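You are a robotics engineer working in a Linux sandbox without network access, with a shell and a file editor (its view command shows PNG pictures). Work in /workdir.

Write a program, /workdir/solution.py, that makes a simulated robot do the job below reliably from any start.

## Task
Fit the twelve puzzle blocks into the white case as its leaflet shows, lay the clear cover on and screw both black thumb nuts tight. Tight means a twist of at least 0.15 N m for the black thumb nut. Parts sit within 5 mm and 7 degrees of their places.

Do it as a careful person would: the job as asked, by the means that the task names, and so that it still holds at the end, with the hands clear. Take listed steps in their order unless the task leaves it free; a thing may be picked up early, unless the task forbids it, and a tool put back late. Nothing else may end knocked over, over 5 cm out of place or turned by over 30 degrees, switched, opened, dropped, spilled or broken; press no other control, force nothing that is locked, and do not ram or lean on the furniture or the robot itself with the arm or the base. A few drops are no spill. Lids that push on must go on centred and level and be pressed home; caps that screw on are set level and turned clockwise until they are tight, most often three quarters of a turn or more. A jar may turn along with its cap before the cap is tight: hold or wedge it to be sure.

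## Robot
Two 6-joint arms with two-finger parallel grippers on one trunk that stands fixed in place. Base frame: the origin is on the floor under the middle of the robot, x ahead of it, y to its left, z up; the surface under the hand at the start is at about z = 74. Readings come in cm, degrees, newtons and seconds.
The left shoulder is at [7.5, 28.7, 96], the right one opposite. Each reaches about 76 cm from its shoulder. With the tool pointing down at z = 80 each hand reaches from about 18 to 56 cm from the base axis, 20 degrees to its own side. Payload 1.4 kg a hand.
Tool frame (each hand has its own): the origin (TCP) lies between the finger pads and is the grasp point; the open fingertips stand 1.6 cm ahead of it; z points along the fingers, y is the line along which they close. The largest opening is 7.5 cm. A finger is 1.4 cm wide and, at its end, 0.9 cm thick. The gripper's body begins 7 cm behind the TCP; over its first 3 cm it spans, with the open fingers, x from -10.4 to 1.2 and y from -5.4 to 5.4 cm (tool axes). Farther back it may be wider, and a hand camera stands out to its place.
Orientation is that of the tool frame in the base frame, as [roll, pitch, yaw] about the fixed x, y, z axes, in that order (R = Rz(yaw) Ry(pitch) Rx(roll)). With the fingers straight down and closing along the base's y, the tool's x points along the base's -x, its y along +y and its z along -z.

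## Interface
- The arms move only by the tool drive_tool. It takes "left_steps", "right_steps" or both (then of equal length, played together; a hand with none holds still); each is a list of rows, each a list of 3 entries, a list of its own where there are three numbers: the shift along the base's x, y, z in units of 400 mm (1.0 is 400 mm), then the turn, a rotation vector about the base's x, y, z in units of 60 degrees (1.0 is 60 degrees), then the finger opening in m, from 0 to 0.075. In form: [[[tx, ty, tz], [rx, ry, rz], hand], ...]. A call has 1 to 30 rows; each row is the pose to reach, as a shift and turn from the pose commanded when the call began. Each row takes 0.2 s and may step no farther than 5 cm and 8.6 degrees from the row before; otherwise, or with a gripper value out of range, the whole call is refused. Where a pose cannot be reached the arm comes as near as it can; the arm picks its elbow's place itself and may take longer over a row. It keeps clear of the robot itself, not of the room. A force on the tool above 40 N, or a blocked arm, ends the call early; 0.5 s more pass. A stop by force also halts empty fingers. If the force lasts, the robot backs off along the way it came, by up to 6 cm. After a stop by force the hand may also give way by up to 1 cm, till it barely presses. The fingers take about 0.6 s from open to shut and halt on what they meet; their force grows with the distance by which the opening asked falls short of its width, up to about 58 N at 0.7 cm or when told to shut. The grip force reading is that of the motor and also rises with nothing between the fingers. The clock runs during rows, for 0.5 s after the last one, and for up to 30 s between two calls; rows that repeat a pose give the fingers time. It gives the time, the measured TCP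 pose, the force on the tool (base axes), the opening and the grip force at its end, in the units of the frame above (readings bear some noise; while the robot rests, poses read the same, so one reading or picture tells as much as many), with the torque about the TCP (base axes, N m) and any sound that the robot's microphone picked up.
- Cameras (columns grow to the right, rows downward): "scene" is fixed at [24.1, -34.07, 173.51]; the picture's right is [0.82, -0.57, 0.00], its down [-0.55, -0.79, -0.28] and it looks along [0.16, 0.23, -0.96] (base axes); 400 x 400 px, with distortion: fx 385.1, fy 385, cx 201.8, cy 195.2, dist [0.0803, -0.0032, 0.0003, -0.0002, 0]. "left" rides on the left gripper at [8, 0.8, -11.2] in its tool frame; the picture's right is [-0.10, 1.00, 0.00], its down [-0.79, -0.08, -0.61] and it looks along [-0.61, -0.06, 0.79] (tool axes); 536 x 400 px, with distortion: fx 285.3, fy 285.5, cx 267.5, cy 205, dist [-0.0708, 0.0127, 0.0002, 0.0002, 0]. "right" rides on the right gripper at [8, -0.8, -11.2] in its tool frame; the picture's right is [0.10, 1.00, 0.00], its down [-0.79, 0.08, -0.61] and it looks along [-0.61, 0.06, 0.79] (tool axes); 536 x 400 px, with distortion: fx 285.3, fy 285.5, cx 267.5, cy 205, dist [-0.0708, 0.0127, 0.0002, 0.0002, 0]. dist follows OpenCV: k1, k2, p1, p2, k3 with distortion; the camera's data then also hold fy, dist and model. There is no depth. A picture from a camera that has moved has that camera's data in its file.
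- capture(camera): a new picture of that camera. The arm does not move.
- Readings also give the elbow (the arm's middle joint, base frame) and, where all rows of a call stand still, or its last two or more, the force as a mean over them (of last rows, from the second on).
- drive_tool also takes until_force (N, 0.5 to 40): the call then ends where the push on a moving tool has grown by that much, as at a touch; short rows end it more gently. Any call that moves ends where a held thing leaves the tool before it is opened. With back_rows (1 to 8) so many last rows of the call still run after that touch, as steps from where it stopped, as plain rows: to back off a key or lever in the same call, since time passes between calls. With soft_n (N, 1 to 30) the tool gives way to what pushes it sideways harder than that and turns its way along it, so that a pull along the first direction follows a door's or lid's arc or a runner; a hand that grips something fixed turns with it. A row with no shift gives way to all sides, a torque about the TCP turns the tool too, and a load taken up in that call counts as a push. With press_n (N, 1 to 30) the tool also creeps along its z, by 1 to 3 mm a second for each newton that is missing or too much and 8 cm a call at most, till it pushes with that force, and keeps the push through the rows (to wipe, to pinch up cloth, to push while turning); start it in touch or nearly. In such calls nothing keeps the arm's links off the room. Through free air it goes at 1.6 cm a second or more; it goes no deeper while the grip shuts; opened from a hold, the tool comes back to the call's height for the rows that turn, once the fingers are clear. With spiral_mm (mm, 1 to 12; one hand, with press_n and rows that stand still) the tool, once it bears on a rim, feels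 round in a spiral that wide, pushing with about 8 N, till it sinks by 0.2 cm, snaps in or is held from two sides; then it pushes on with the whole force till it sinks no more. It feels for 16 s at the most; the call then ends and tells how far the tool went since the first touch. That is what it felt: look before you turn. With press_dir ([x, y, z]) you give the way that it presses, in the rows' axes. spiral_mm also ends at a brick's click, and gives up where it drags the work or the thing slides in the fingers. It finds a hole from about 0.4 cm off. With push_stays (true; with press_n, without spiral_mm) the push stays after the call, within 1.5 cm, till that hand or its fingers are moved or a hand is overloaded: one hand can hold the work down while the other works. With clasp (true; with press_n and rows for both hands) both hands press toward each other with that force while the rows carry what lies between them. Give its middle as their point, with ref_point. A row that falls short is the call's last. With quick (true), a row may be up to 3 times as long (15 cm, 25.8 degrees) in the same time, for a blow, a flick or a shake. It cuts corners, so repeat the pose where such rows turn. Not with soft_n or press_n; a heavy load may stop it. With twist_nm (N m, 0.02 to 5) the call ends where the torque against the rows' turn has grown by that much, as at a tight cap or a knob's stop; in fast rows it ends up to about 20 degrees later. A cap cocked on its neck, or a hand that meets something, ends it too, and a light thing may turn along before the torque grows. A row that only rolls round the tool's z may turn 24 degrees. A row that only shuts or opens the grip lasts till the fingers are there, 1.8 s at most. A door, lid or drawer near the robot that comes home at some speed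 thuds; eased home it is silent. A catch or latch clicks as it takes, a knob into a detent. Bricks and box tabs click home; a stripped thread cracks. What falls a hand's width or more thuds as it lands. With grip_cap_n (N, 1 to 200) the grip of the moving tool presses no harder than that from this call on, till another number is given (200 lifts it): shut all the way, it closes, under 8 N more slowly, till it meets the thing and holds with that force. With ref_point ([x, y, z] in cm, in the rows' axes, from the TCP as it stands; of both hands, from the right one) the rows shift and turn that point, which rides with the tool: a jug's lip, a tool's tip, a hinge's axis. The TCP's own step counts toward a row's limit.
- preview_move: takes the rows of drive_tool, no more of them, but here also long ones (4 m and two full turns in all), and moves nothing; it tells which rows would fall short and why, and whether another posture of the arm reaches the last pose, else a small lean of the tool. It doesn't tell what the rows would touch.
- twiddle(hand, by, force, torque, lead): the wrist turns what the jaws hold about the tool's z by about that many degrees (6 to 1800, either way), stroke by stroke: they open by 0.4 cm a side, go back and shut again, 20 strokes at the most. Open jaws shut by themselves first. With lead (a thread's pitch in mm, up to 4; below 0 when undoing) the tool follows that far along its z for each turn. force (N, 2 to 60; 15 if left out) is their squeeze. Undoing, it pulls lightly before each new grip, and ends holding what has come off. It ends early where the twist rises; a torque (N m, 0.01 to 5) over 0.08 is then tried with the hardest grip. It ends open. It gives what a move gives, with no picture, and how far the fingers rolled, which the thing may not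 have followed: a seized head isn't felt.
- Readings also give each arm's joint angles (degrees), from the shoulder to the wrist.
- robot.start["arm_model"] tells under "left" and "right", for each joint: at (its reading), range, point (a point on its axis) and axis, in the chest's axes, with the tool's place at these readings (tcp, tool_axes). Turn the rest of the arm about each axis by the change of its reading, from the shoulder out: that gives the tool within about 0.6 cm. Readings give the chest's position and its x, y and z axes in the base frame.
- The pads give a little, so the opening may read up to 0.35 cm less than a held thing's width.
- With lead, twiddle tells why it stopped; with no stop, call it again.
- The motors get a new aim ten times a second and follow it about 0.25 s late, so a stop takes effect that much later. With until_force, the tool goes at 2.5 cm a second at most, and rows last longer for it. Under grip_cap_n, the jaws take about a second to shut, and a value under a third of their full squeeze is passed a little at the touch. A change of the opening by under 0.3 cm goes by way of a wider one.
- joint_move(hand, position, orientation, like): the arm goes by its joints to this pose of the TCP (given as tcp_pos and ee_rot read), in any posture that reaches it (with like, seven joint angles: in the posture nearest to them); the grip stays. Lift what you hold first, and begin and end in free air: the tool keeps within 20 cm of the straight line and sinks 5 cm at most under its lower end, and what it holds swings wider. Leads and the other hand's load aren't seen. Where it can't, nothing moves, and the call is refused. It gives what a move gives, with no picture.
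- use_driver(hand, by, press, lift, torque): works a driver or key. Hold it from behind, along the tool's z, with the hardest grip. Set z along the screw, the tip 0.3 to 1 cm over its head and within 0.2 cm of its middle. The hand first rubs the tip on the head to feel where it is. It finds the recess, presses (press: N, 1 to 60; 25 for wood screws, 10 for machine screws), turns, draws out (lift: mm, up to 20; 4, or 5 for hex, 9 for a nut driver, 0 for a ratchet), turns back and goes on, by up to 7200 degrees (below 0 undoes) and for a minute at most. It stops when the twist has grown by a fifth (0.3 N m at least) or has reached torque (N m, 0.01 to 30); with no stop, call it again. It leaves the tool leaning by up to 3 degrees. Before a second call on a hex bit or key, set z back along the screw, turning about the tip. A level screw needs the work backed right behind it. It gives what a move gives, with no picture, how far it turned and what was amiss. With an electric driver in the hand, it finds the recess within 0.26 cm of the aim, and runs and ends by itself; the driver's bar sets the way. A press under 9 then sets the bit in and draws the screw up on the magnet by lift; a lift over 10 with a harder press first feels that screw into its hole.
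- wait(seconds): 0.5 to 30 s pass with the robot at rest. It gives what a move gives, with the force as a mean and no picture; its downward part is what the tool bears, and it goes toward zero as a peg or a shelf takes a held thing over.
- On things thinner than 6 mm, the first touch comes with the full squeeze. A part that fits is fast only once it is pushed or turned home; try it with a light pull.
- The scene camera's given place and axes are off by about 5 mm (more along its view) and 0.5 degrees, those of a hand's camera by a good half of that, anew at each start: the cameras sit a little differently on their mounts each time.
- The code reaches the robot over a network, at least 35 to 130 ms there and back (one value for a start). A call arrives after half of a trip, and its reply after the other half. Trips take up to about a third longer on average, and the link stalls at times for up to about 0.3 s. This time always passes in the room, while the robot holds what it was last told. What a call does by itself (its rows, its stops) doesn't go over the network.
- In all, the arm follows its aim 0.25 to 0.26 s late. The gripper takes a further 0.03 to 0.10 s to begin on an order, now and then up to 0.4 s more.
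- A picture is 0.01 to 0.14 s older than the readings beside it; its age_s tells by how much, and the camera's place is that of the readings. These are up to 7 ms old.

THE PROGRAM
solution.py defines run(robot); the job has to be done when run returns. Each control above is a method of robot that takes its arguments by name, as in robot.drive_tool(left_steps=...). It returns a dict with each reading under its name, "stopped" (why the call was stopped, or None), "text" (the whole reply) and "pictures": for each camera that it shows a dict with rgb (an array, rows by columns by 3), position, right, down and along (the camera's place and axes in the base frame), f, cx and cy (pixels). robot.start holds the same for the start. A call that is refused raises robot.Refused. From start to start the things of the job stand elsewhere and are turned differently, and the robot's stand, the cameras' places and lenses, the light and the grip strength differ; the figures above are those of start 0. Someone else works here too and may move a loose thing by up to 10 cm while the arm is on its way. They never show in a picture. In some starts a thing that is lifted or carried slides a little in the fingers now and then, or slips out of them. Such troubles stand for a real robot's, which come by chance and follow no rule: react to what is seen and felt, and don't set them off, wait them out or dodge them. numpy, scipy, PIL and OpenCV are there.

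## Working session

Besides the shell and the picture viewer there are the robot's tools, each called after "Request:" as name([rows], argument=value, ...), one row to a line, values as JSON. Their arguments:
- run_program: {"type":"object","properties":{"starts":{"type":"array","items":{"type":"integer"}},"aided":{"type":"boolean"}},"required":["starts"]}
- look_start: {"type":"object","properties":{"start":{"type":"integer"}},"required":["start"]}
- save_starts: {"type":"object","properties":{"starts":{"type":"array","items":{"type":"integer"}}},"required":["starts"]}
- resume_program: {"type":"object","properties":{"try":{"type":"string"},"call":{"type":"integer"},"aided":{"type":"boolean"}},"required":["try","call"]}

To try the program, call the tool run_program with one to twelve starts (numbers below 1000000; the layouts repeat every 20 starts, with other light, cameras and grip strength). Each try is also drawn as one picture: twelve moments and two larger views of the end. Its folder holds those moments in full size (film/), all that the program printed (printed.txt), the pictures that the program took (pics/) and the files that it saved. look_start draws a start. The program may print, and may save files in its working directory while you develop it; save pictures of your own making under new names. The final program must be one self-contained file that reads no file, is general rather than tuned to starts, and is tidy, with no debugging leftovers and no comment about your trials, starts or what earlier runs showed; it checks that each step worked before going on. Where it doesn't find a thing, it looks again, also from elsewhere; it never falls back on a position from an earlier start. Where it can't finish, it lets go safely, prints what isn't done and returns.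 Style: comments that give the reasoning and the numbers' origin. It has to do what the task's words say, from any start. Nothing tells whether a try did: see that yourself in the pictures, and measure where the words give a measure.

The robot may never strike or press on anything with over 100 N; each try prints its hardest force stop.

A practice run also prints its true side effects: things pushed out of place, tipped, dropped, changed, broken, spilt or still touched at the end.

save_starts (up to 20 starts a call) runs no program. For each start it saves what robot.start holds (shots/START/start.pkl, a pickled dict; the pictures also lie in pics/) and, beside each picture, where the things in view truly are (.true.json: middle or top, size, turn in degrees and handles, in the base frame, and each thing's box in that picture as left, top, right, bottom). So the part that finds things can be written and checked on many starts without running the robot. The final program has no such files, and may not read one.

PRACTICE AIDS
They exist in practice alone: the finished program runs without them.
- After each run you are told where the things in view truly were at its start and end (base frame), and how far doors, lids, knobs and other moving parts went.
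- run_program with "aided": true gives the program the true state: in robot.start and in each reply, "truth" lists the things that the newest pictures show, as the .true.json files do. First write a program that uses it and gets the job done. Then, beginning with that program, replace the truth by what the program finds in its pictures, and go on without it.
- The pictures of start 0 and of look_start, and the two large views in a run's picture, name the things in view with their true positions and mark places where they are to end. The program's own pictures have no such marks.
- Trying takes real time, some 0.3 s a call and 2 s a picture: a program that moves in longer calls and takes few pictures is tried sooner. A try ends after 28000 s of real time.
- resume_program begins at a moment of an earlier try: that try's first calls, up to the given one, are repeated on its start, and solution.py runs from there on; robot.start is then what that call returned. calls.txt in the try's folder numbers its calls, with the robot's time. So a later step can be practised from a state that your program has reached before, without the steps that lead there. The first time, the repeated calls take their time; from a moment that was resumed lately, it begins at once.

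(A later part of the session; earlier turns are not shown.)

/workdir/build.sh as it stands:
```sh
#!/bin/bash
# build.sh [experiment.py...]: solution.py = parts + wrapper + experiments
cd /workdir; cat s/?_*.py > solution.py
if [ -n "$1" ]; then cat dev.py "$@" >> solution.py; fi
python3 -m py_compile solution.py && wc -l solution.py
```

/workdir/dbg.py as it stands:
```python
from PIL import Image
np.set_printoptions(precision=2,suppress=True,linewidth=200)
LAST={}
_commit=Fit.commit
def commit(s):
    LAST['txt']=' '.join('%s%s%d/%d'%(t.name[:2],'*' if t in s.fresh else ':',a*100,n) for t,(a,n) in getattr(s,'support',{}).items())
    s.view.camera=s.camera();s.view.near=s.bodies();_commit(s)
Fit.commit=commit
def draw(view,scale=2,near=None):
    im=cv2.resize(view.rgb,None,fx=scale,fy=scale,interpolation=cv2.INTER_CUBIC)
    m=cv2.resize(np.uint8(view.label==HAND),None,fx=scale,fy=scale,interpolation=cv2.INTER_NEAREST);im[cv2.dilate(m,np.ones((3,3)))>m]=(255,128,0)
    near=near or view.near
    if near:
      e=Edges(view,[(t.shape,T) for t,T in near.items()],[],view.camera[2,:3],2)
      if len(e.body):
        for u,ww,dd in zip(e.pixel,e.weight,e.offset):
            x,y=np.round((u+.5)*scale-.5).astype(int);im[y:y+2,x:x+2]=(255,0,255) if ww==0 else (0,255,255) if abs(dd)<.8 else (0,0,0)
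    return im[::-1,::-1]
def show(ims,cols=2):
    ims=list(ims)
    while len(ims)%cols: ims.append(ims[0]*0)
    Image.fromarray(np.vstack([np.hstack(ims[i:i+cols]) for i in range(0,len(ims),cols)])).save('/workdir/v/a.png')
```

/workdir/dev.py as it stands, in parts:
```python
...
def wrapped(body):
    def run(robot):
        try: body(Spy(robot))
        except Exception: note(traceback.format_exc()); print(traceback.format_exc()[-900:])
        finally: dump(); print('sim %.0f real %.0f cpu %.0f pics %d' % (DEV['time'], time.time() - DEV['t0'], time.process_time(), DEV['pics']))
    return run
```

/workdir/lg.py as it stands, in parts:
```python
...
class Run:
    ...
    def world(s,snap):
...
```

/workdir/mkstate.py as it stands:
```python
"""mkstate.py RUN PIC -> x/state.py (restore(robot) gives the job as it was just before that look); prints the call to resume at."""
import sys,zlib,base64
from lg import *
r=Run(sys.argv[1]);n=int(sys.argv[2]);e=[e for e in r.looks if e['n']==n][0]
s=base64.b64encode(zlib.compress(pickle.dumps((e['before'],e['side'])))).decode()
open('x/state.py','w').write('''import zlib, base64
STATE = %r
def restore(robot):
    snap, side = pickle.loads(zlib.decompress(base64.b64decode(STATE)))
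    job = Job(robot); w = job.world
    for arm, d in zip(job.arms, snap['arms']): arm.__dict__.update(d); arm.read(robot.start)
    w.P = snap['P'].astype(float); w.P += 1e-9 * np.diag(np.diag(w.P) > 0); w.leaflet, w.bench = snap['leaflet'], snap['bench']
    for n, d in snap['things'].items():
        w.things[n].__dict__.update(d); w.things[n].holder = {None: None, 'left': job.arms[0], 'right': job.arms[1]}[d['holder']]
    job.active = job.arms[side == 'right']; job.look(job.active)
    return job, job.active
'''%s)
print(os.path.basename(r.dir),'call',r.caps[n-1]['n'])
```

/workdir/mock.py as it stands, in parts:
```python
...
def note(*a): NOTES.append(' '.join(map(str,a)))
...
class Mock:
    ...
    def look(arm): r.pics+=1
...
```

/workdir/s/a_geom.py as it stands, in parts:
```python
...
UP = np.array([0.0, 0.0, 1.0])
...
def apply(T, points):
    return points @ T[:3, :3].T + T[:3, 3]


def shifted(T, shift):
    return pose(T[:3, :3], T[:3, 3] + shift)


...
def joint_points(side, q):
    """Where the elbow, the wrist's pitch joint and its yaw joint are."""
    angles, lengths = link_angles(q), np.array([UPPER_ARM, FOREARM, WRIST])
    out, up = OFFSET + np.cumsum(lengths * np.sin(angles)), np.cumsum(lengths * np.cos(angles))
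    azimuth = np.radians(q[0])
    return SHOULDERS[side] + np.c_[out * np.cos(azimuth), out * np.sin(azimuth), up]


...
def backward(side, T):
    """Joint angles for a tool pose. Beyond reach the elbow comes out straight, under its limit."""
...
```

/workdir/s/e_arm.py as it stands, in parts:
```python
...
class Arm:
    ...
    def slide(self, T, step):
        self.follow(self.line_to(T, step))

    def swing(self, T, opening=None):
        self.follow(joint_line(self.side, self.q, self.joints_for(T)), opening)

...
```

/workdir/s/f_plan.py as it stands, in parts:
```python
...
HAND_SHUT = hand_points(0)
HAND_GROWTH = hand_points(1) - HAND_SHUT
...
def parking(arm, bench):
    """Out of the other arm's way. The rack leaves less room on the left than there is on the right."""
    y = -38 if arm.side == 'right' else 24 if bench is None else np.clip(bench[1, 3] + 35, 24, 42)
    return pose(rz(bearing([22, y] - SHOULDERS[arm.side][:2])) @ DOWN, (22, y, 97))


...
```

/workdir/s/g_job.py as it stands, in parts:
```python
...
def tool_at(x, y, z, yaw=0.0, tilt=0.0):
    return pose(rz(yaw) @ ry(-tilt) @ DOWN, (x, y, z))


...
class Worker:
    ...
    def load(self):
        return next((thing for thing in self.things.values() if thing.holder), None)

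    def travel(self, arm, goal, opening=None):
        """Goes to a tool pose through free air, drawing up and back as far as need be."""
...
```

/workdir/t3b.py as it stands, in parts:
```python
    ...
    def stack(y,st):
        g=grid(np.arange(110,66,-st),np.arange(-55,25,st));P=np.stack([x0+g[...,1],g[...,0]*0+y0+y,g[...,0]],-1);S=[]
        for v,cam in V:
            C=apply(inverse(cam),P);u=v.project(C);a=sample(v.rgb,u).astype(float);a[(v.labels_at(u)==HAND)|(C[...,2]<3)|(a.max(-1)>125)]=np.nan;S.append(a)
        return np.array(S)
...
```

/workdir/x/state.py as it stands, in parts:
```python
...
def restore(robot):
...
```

View /workdir/v/a.png

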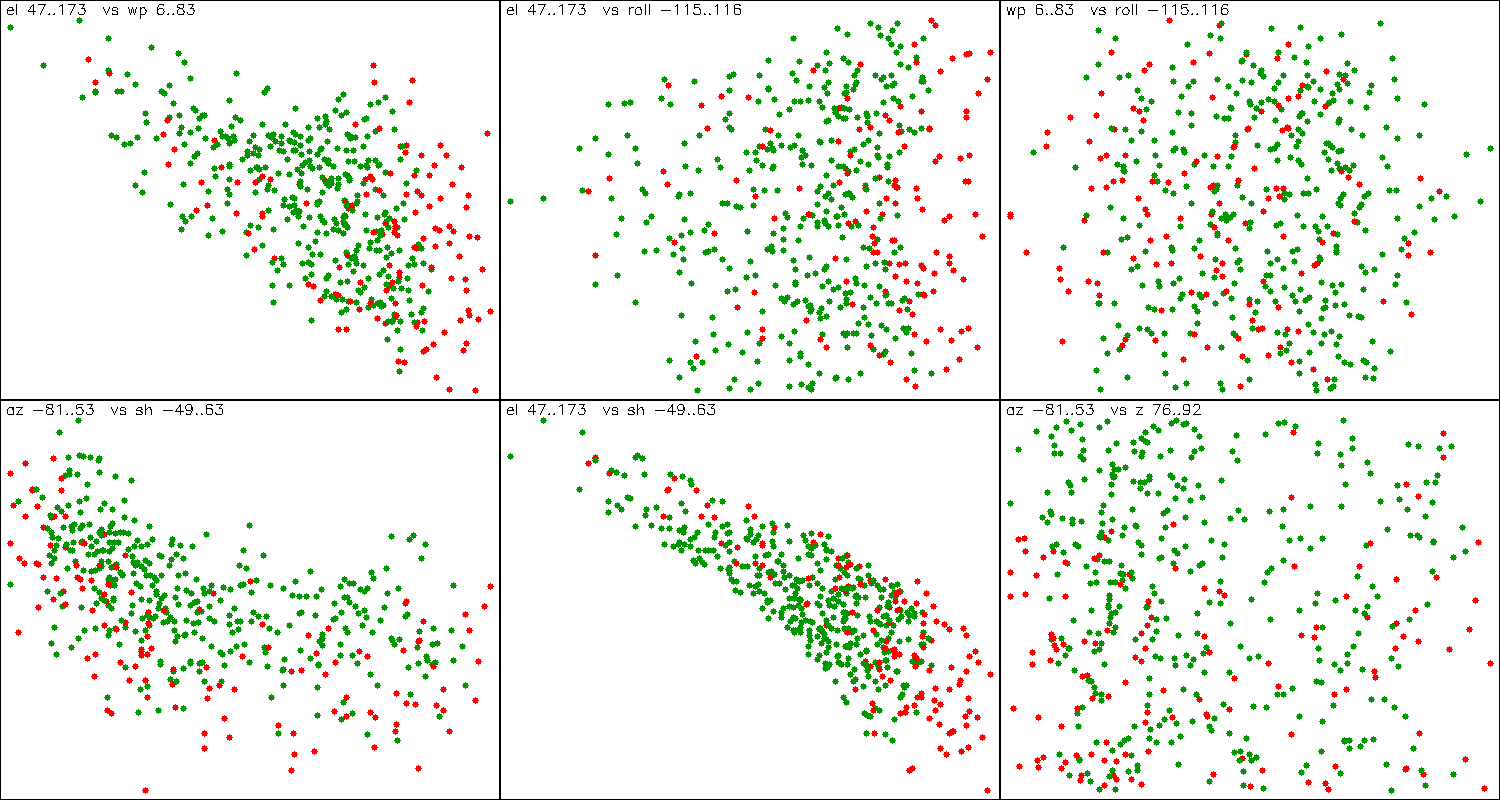

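```bash
cd /workdir; export OMP_NUM_THREADS=1; cat > t19.py <<'E'
from lg import *
np.set_printoptions(precision=1,suppress=True,linewidth=200)
out=pickle.load(open('runs/016_start0/prev.pkl','rb'))
bad=np.array(['short' in t for T,t in out]);Q=np.array([backward('left',T) for T,t in out])
hand=(HAND_SHUT+4.5*HAND_GROWTH)[-54:];hand=np.vstack([hand[[0,4,8,9,20,21,28,29,40,41,48,49]],hand[-4:],[[0,3,1.6,.5],[0,-3,1.6,.5],[0,4,-2,1],[0,-4,-2,1]]])
PT=[]
for (T,t),q in zip(out,Q):
    e,p,y=joint_points('left',q)
    PT.append(np.vstack([np.c_[apply(T,hand[:,:3]),hand[:,3]],np.c_[np.vstack([p,y]),np.full(2,5.)]]))
PT=np.array(PT)
def box(X,y0,y1,z0,z1):
    b=np.stack([PT[...,0]-X,np.abs(PT[...,1]-(y0+y1)/2)-(y1-y0)/2,np.abs(PT[...,2]-(z0+z1)/2)-(z1-z0)/2],-1)
    return (np.linalg.norm(np.maximum(b,0),axis=-1)+np.minimum(b.max(-1),0)-PT[...,3]).min(1)
def dist(x): return np.min([box(x[0],-x[1],x[1],x[2],x[3]),box(*x[4:9]),box(x[9],-50,x[10],0,x[11])],0)
f=lambda x:np.log1p(np.exp(np.where(bad,1,-1)*dist(x)*1.5)).sum()
for seed,x0 in enumerate(([8,15,85,130,12,24,36,85,105,12,20,76],[8,12,60,100,12,10,36,80,95,12,40,74])):
    x=np.array(x0,float);best=f(x);rs=np.random.default_rng(seed)
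    for s in np.geomspace(5,.2,9000):
        y=x+s*rs.normal(size=12)*(rs.random(12)<.25);v=f(y)
        if v<best: x,best=y,v
    d=dist(x);print(x,best,'missed',np.sort(d[bad])[-8:],'false',np.sort(d[~bad])[:8])
    for i in np.argsort(-d*bad)[:6]: print('   ',Q[i].round(),out[i][0][:3,3],out[i][1][55:130])
E
python3 t19.py
```

```text
[-15.5  -2.5  51.2 165.2  12.1  25.3  38.4  54.4  94.2  10.1  14.   93. ] 124.34607438060472 missed [1.7 1.7 1.9 2.  2.8 3.1 4.1 4.1] false [-2.9 -2.5 -2.2 -1.8 -1.4 -1.4 -1.4 -1.3]
    [-52.  19. 139.  23.  -0.  47.] [22.3 14.2 76.6]  meet the robot's body; short by 0.7 cm and 2.0 degrees; no clear posture r
    [-47.  11. 149.  12.   9.  45.] [21.1 14.5 76.5]  meet the robot's body; short by 2.9 cm and 9.0 degrees; no clear posture r
    [-54.  13. 139.  28. -12.  88.] [26.7 14.8 80.1]  meet the robot's body; short by 0.3 cm and 2.0 degrees; no clear posture r
    [-56.  19. 113.  50.  12. -78.] [16.9  0.2 86.1]  meet the robot's body; short by 3.5 cm and 6.0 degrees; no clear posture r
    [-49.  22. 135.  34.  -4.  20.] [19.9 18.2 77.6]  meet the robot's body; short by 1.7 cm and 4.0 degrees; no clear posture r
    [ 40. -19. 138.  61.  -0. -10.] [16.9 38.1 90.4]  meet the robot's body; short by 4.3 cm and 19.0 degrees; no clear posture 
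[ 10.1  14.   40.7  93.   12.1  25.3  38.4  79.2  94.2 -12.4  64.2  57.8] 124.35085790294043 missed [1.7 1.7 1.9 2.  2.8 3.1 4.1 4.1] false [-2.9 -2.5 -2.2 -1.8 -1.4 -1.4 -1.3 -1.3]
    [-52.  19. 139.  23.  -0.  47.] [22.3 14.2 76.6]  meet the robot's body; short by 0.7 cm and 2.0 degrees; no clear posture r
    [-47.  11. 149.  12.   9.  45.] [21.1 14.5 76.5]  meet the robot's body; short by 2.9 cm and 9.0 degrees; no clear posture r
    [-54.  13. 139.  28. -12.  88.] [26.7 14.8 80.1]  meet the robot's body; short by 0.3 cm and 2.0 degrees; no clear posture r
    [-56.  19. 113.  50.  12. -78.] [16.9  0.2 86.1]  meet the robot's body; short by 3.5 cm and 6.0 degrees; no clear posture r
    [-49.  22. 135.  34.  -4.  20.] [19.9 18.2 77.6]  meet the robot's body; short by 1.7 cm and 4.0 degrees; no clear posture r
    [ 40. -19. 138.  61.  -0. -10.] [16.9 38.1 90.4]  meet the robot's body; short by 4.3 cm and 19.0 degrees; no clear posture 
```

```bash
cd /workdir; export OMP_NUM_THREADS=1; cat > t19.py <<'E'
from lg import *
np.set_printoptions(precision=1,suppress=True,linewidth=200)
out=pickle.load(open('runs/016_start0/prev.pkl','rb'))
bad=np.array(['short' in t for T,t in out]);Q=np.array([backward('left',T) for T,t in out])
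hand=HAND_SHUT+4.5*HAND_GROWTH
mx=np.array([(apply(T,hand[:,:3])[:,0]-hand[:,3]).min() for T,t in out])
for lo in range(6,22,1):
    k=(mx>=lo)&(mx<lo+1);print(lo,k.sum(),bad[k].sum(),'el>135:',(k&(Q[:,2]>135)).sum(),(bad&k&(Q[:,2]>135)).sum())
for lo in range(120,170,5):
    k=(Q[:,2]>=lo)&(Q[:,2]<lo+5)&(mx>12);print('el',lo,k.sum(),bad[k].sum())
E
python3 t19.py
```

```text
6 18 11 el>135: 11 8
7 34 23 el>135: 20 15
8 38 20 el>135: 22 16
9 31 16 el>135: 17 12
10 26 5 el>135: 11 3
11 31 6 el>135: 13 3
12 37 3 el>135: 20 3
13 26 1 el>135: 12 1
14 27 2 el>135: 16 2
15 24 0 el>135: 7 0
16 35 0 el>135: 10 0
17 26 0 el>135: 6 0
18 24 0 el>135: 6 0
19 16 0 el>135: 3 0
20 16 0 el>135: 6 0
21 15 0 el>135: 4 0
el 120 24 0
el 125 26 0
el 130 28 0
el 135 34 3
el 140 17 0
el 145 27 2
el 150 9 0
el 155 6 1
el 160 0 0
el 165 0 0
```

```bash
cd /workdir; export OMP_NUM_THREADS=1; tail -32 runs/014_start0/notes.txt | cut -c1-150 | head -12; grep -v " look " runs/014_start27/notes.txt | grep -v "lined\|down\|gripped" | cut -c1-150 | head -44 | tail -34; grep -v " look " runs/014_start1/notes.txt | grep "PLACED\|POKE\|TROUBLE" | cut -c1-120 | head -24
```

```text
 230.2 #121 p52 look 52 r  0.3s I:100/55 P:97/45 V:100/64 Y:96/60 X:100/10 Z:100/17 ca:97/246 co:100/97 fi:66/15
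 230.2 #121 p52 PLACED Y True [ 0.35 -0.06 -0.59  0.03 -0.37 -0.67]
 230.2 #121 p52 MOVE X left w 1.5 yaw 90 tilt 42 [ 41.78 -18.54]
 246.0 #124 p53 look 53 l  0.3s X*100/29 fi:100/30
 246.0 #124 p53 TROUBLE the X is not where it was
 246.0 #125 p54 look 54 l  0.1s X:100/29 fi:100/30
 246.0 #125 p54 TROUBLE the X is out of reach
 246.0 #126 p55 look 55 l  0.1s X:100/29 fi:100/30
 246.0 #126 p55 TROUBLE the X is out of reach
 246.0 #127 p56 look 56 l  0.1s X:100/29 fi:100/29
 246.0 #127 p56 TROUBLE the X is out of reach
 246.0 #128 p57 look 57 l  0.1s X:100/29 fi:100/29
 213.5 #104 p43 short 1.22
 214.6 #105 p43 short -0.22
 218.4 #108 p44 MOVE V right w 4.7 yaw 180 tilt 0 None
 259.3 #129 p53 in hand V lowest 0.0 [-1.01  0.1  -0.06  0.   -0.01 -0.16] F [ 0.6 -0.9  0.4]
 262.8 #132 p54 PLACED V True [-0.62  0.2  -0.46 -0.32 -0.28 -0.5 ]
 262.8 #132 p54 MOVE Y right w 3.1 yaw 180 tilt 12 None
 292.5 #150 p62 in hand Y lowest 0.0 [ 0.02 -0.15 -0.55 -0.02 -0.14  0.17] F [-0.8 -0.4  1.7]
 296.3 #153 p63 PLACED Y True [ 0.39  0.89 -0.11  0.3   0.17  0.04]
 296.3 #153 p63 MOVE X left w 4.7 yaw 0 tilt 0 None
 336.5 #174 p72 in hand X lowest 7.4 [ 0.46 -0.08  8.32 -0.22  0.02 -0.06] F [-0.1  0.3  0.6]
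 340.0 #177 p73 PLACED X True [ 1.05 -0.44 -0.35 -0.17 -0.07  1.25]
 340.0 #177 p73 MOVE L right w 6.3 yaw 90 tilt 0 None
 375.5 #194 p80 in hand L lowest 8.5 [-0.11  0.47 14.24  0.15 -0.1   0.08] F [-0.3  0.5  0.3]
 380.8 #196 p81 in hand L lowest 8.5 [-0.38 -0.16  8.4  -0.18  0.12  0.09] F [ 0.4 -0.2  1.5]
 384.4 #199 p82 PLACED L True [-0.89 -1.25 -0.4   0.79  0.81 -2.22]
 384.4 #199 p82 POKE right [ 5.6  -1.47  1.7 ] [-0.    0.82 -0.  ]
 405.0 #209 p86 short 1.57
 406.2 #210 p86 short 0.57
 407.2 #211 p86 short 0.48
 412.1 #215 p87 MOVE Z left w 3.1 yaw 90 tilt 0 None
 450.2 #234 p95 in hand Z lowest 0.0 [-0.09  0.35 -0.69  0.33 -0.12 -0.13] F [ 0.3 -0.8  0.3]
 453.9 #237 p96 PLACED Z True [-0.4  -0.54 -1.01  0.86 -0.33 -0.62]
 453.9 #237 p96 MOVE F right w 4.7 yaw 90 tilt 0 None
 486.4 #254 p103 in hand F lowest 8.0 [-0.68  0.49  9.06  0.02  0.01 -0.05] F [ 0.6 -0.3  2.7]
 490.4 #257 p104 PLACED F True [-0.69 -0.97 -0.26  0.16  0.47 -1.29]
 490.4 #257 p104 MOVE T left w 4.7 yaw 180 tilt 32 [51.2  17.17]
 515.8 #266 p107 TROUBLE there is no free way for the left arm
 519.2 #268 p108 TROUBLE in recovery there is no free way for the left arm
 519.2 #269 p109 TROUBLE there is no free way for the left arm
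 519.2 #270 p110 TROUBLE in recovery there is no free way for the left arm
 519.2 #271 p111 TROUBLE there is no free way for the left arm
 519.2 #272 p112 TROUBLE in recovery there is no free way for the left arm
 519.2 #273 p113 TROUBLE there is no free way for the left arm
 519.2 #274 p114 TROUBLE in recovery there is no free way for the left arm
 123.7 #53 p23 PLACED I True [ 0.11 -0.09 -0.17 -0.83  0.09 -0.09]
 159.5 #74 p32 PLACED P True [-0.93 -1.35 -0.3  -0.29  0.13  0.22]
 208.5 #100 p43 PLACED V True [ 0.85  0.29 -0.19 -0.19 -0.55 -0.5 ]
 244.5 #121 p52 PLACED Y True [ 0.79  0.03  0.    0.67 -0.94 -0.05]
 293.2 #147 p63 PLACED X True [ 0.01 -0.48 -0.97 -0.39 -0.16  0.92]
 336.6 #170 p72 PLACED L True [ 0.4  -0.15 -0.06  0.21 -0.75  0.08]
 346.8 #173 p73 TROUBLE the Z is not where it was
 384.1 #195 p83 PLACED Z True [-0.55  0.07 -0.33  0.18  0.69 -0.16]
 426.8 #217 p92 PLACED F True [-0.09 -0.95 -0.19  1.15 -0.78  1.51]
 471.7 #241 p102 PLACED T True [-0.49 -0.69 -0.52 -0.1  -0.03 -0.02]
 471.7 #241 p102 POKE left [-0.8  -3.06  1.7 ] [-0.    0.81 -0.  ]
 553.7 #283 p119 PLACED U True [-0.94  0.61 -0.06 -0.17  0.96 -0.15]
 605.5 #311 p131 PLACED N True [-0.34 -0.07 -0.48 -0.26 -0.    0.46]
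 605.5 #311 p131 POKE right [4.   6.31 1.7 ] [-0.   -0.86 -0.  ]
 635.7 #327 p136 TROUBLE the W is out of reach
 635.7 #328 p137 TROUBLE the W is out of reach
 635.7 #329 p138 TROUBLE the W is out of reach
 635.7 #330 p139 TROUBLE the W is out of reach
 635.7 #331 p140 TROUBLE the W is out of reach
 635.7 #332 p141 TROUBLE the W is out of reach
 635.7 #333 p142 TROUBLE the W is out of reach
 635.7 #334 p143 TROUBLE the W is out of reach
 635.7 #335 p144 TROUBLE the W is out of reach
 635.7 #336 p145 TROUBLE the W is out of reach
```

```bash
cd /workdir; export OMP_NUM_THREADS=1; python3 mkstate.py 014_0 55; cat > x/e8.py <<'E'
def body(robot):
    job, L = restore(robot); R = job.arms[1]
    job.travel(L, parking(L, job.world.bench)); job.active = R
    R.swing(tool_at(55, -20, 90, 5, 30), 0); job.look(R)
    for tilt in 50, 60, 72:
        low = lambda z: shifted(tool_at(57, -20, 0, 5, tilt), UP * (z - (tool_at(0, 0, 0, 5, tilt)[:3, :3] @ [8, -0.8, -11.2])[2]))
        R.swing(low(80)); job.look(R); note('F0', R.force)
        for z in np.arange(78, 74, -0.4):
            if (apply(low(z), np.array([0.57, 0, 1.6])))[2] < 74.3: break
            R.slide(low(z), 0.3)
            note(tilt, 'aim %.1f' % z, 'cam z %.2f' % (R.pose @ R.mount)[2, 3], 'tip z %.2f' % apply(R.pose, np.array([0.57, 0, 1.6]))[2], R.force, R.moment)
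            if R.force[2] > 6: break
        R.slide(low(81), 0.7)
run = wrapped(body)
E
./build.sh x/state.py x/e8.py
```

```text
014_start0 call 126
2112 solution.py
```

Request:
resume_program(try="014_start0", call=126)

```text
start 0: the program ran to its end; ended at 304 s after 36 calls; force stops 0; side effects: none; picture: runs/017_start0/film.png
truly, at the start (base frame, cm): puzzle case middle [42.4, -3.0, 75.9], turned -90.0 degrees; straight puzzle block middle [34.3, 18.0, 74.9], turned -169.0 degrees; squat puzzle block middle [50.6, 23.9, 74.9], turned 44.0 degrees; branched puzzle block middle [60.0, -23.0, 74.9], turned -90.0 degrees; corner puzzle block middle [52.9, -25.6, 74.9], turned -140.0 degrees; elbow puzzle block middle [63.6, -32.2, 74.9], turned 55.0 degrees; cross puzzle block middle [67.7, 21.1, 74.9], turned -7.0 degrees; forked puzzle block middle [43.6, -26.0, 74.9], turned -97.0 degrees; zigzag puzzle block middle [57.5, 10.5, 74.9], turned 19.0 degrees; arch puzzle block middle [45.6, -36.4, 74.9], turned 175.0 degrees; hammer puzzle block middle [40.4, 16.0, 74.9], turned -91.0 degrees; stair puzzle block middle [36.2, 27.3, 74.9], turned 60.0 degrees; stepped puzzle block middle [36.7, -34.7, 74.9], turned 168.0 degrees; window cover middle [56.5, -6.0, 75.1], turned -90.0 degrees; black thumb nut middle [33.6, 10.8, 74.7], turned 175.0 degrees; black thumb nut middle [59.9, 19.2, 74.7], turned -135.0 degrees
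truly, at the end (base frame, cm): puzzle case middle [42.4, -3.0, 75.9], turned -90.0 degrees; straight puzzle block middle [43.2, 4.2, 75.4], turned -91.0 degrees; squat puzzle block middle [44.6, 1.8, 75.4], turned -90.0 degrees; branched puzzle block middle [45.6, -3.0, 75.4], turned -90.0 degrees; corner puzzle block middle [44.7, -8.6, 75.4], turned -90.0 degrees; elbow puzzle block middle [63.6, -32.2, 74.9], turned 55.0 degrees; cross puzzle block middle [73.8, 22.3, 74.9], turned 2.0 degrees; forked puzzle block middle [43.6, -26.0, 74.9], turned -97.0 degrees; zigzag puzzle block middle [57.5, 10.5, 74.9], turned 19.0 degrees; arch puzzle block middle [45.6, -36.4, 74.9], turned 175.0 degrees; hammer puzzle block middle [40.4, 16.0, 74.9], turned -91.0 degrees; stair puzzle block middle [36.2, 27.3, 74.9], turned 60.0 degrees; stepped puzzle block middle [36.7, -34.7, 74.9], turned 168.0 degrees; window cover middle [56.5, -6.0, 75.1], turned -90.0 degrees; black thumb nut middle [33.6, 10.8, 74.7], turned 175.0 degrees; black thumb nut middle [59.9, 19.2, 74.7], turned -135.0 degrees
sim 304 real 373 cpu 2 pics 7
```

```bash
cd /workdir; cut -c1-150 runs/017_start0/notes.txt
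```

```text
   0.0 #3 p3 look 3 l  0.2s X:96/29 fi:100/29
 260.6 #6 p4 look 4 r  0.3s L:100/47 co:100/114
 263.1 #8 p5 look 5 r  0.2s L:100/39 co:88/86
 263.1 #8 p5 F0 [ 0.3 -0.1 -0.6]
 265.8 #9 p5 50 aim 78.0 cam z 78.30 tip z 75.75 [ 0.1 -0.4 -0.4] [-0.01  0.   -0.01]
 267.1 #10 p5 50 aim 77.6 cam z 77.90 tip z 75.30 [-1.1  0.1  0.6] [-0.02  0.01  0.02]
 268.4 #11 p5 50 aim 77.2 cam z 77.48 tip z 74.88 [ 0.1 -0.3  0. ] [ 0.01 -0.02  0.02]
 271.9 #14 p6 look 6 r  0.2s L:100/37 co:90/55
 271.9 #14 p6 F0 [ 1.  -0.6 -0.2]
 274.2 #15 p6 60 aim 78.0 cam z 78.44 tip z 78.39 [-0.6 -0.1 -0.4] [0.03 0.03 0.01]
 275.5 #16 p6 60 aim 77.6 cam z 77.97 tip z 77.95 [ 0.  -0.2 -0.2] [0.03 0.02 0.01]
 276.8 #17 p6 60 aim 77.2 cam z 77.51 tip z 77.46 [-0.8 -0.2 -0.2] [-0.02  0.    0.01]
 278.2 #18 p6 60 aim 76.8 cam z 77.05 tip z 76.92 [-0.2  0.   0.9] [-0.02  0.01  0.02]
 279.3 #19 p6 60 aim 76.4 cam z 76.68 tip z 76.61 [ 0.  -0.2  0.4] [-0.02  0.02  0.04]
 280.5 #20 p6 60 aim 76.0 cam z 76.22 tip z 76.10 [-0.9  0.2  0.1] [-0.02  0.05 -0.01]
 281.6 #21 p6 60 aim 75.6 cam z 75.82 tip z 75.69 [-0.2 -0.1  0. ] [0.01 0.01 0.04]
 282.8 #22 p6 60 aim 75.2 cam z 75.58 tip z 75.45 [-1.  -0.4  2.5] [-0.08  0.61  0.08]
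 284.1 #23 p6 60 aim 74.8 cam z 75.56 tip z 75.40 [-1.7 -0.3  4.6] [-0.1   0.84  0.03]
 285.6 #24 p6 60 aim 74.4 cam z 75.52 tip z 75.36 [-5.1 -1.4  9.2] [-0.16  1.63  0.09]
 289.9 #27 p7 look 7 r  0.2s co:100/13
 289.9 #27 p7 F0 [0.4 0.9 0.1]
 292.5 #28 p7 72 aim 78.0 cam z 78.34 tip z 81.45 [-0.5 -0.5  0.6] [0.   0.05 0.  ]
 293.9 #29 p7 72 aim 77.6 cam z 77.92 tip z 81.00 [-0.5 -0.2  0.7] [0.   0.02 0.02]
 295.2 #30 p7 72 aim 77.2 cam z 77.52 tip z 80.58 [-0.3  0.   0.3] [-0.01 -0.05  0.02]
 296.5 #31 p7 72 aim 76.8 cam z 76.95 tip z 79.99 [-0.3  0.4 -0.2] [ 0.01 -0.01 -0.01]
 297.7 #32 p7 72 aim 76.4 cam z 76.53 tip z 79.52 [-0.5  0.4  0.7] [0.01 0.02 0.04]
 298.8 #33 p7 72 aim 76.0 cam z 76.13 tip z 79.14 [-0.2  0.2  0.1] [0.01 0.   0.  ]
 300.0 #34 p7 72 aim 75.6 cam z 75.95 tip z 78.93 [-1.4 -0.2  3.3] [-0.07  0.54  0.03]
 301.3 #35 p7 72 aim 75.2 cam z 75.92 tip z 78.90 [-4.9 -0.5  8. ] [-0.15  1.24  0.07]
```

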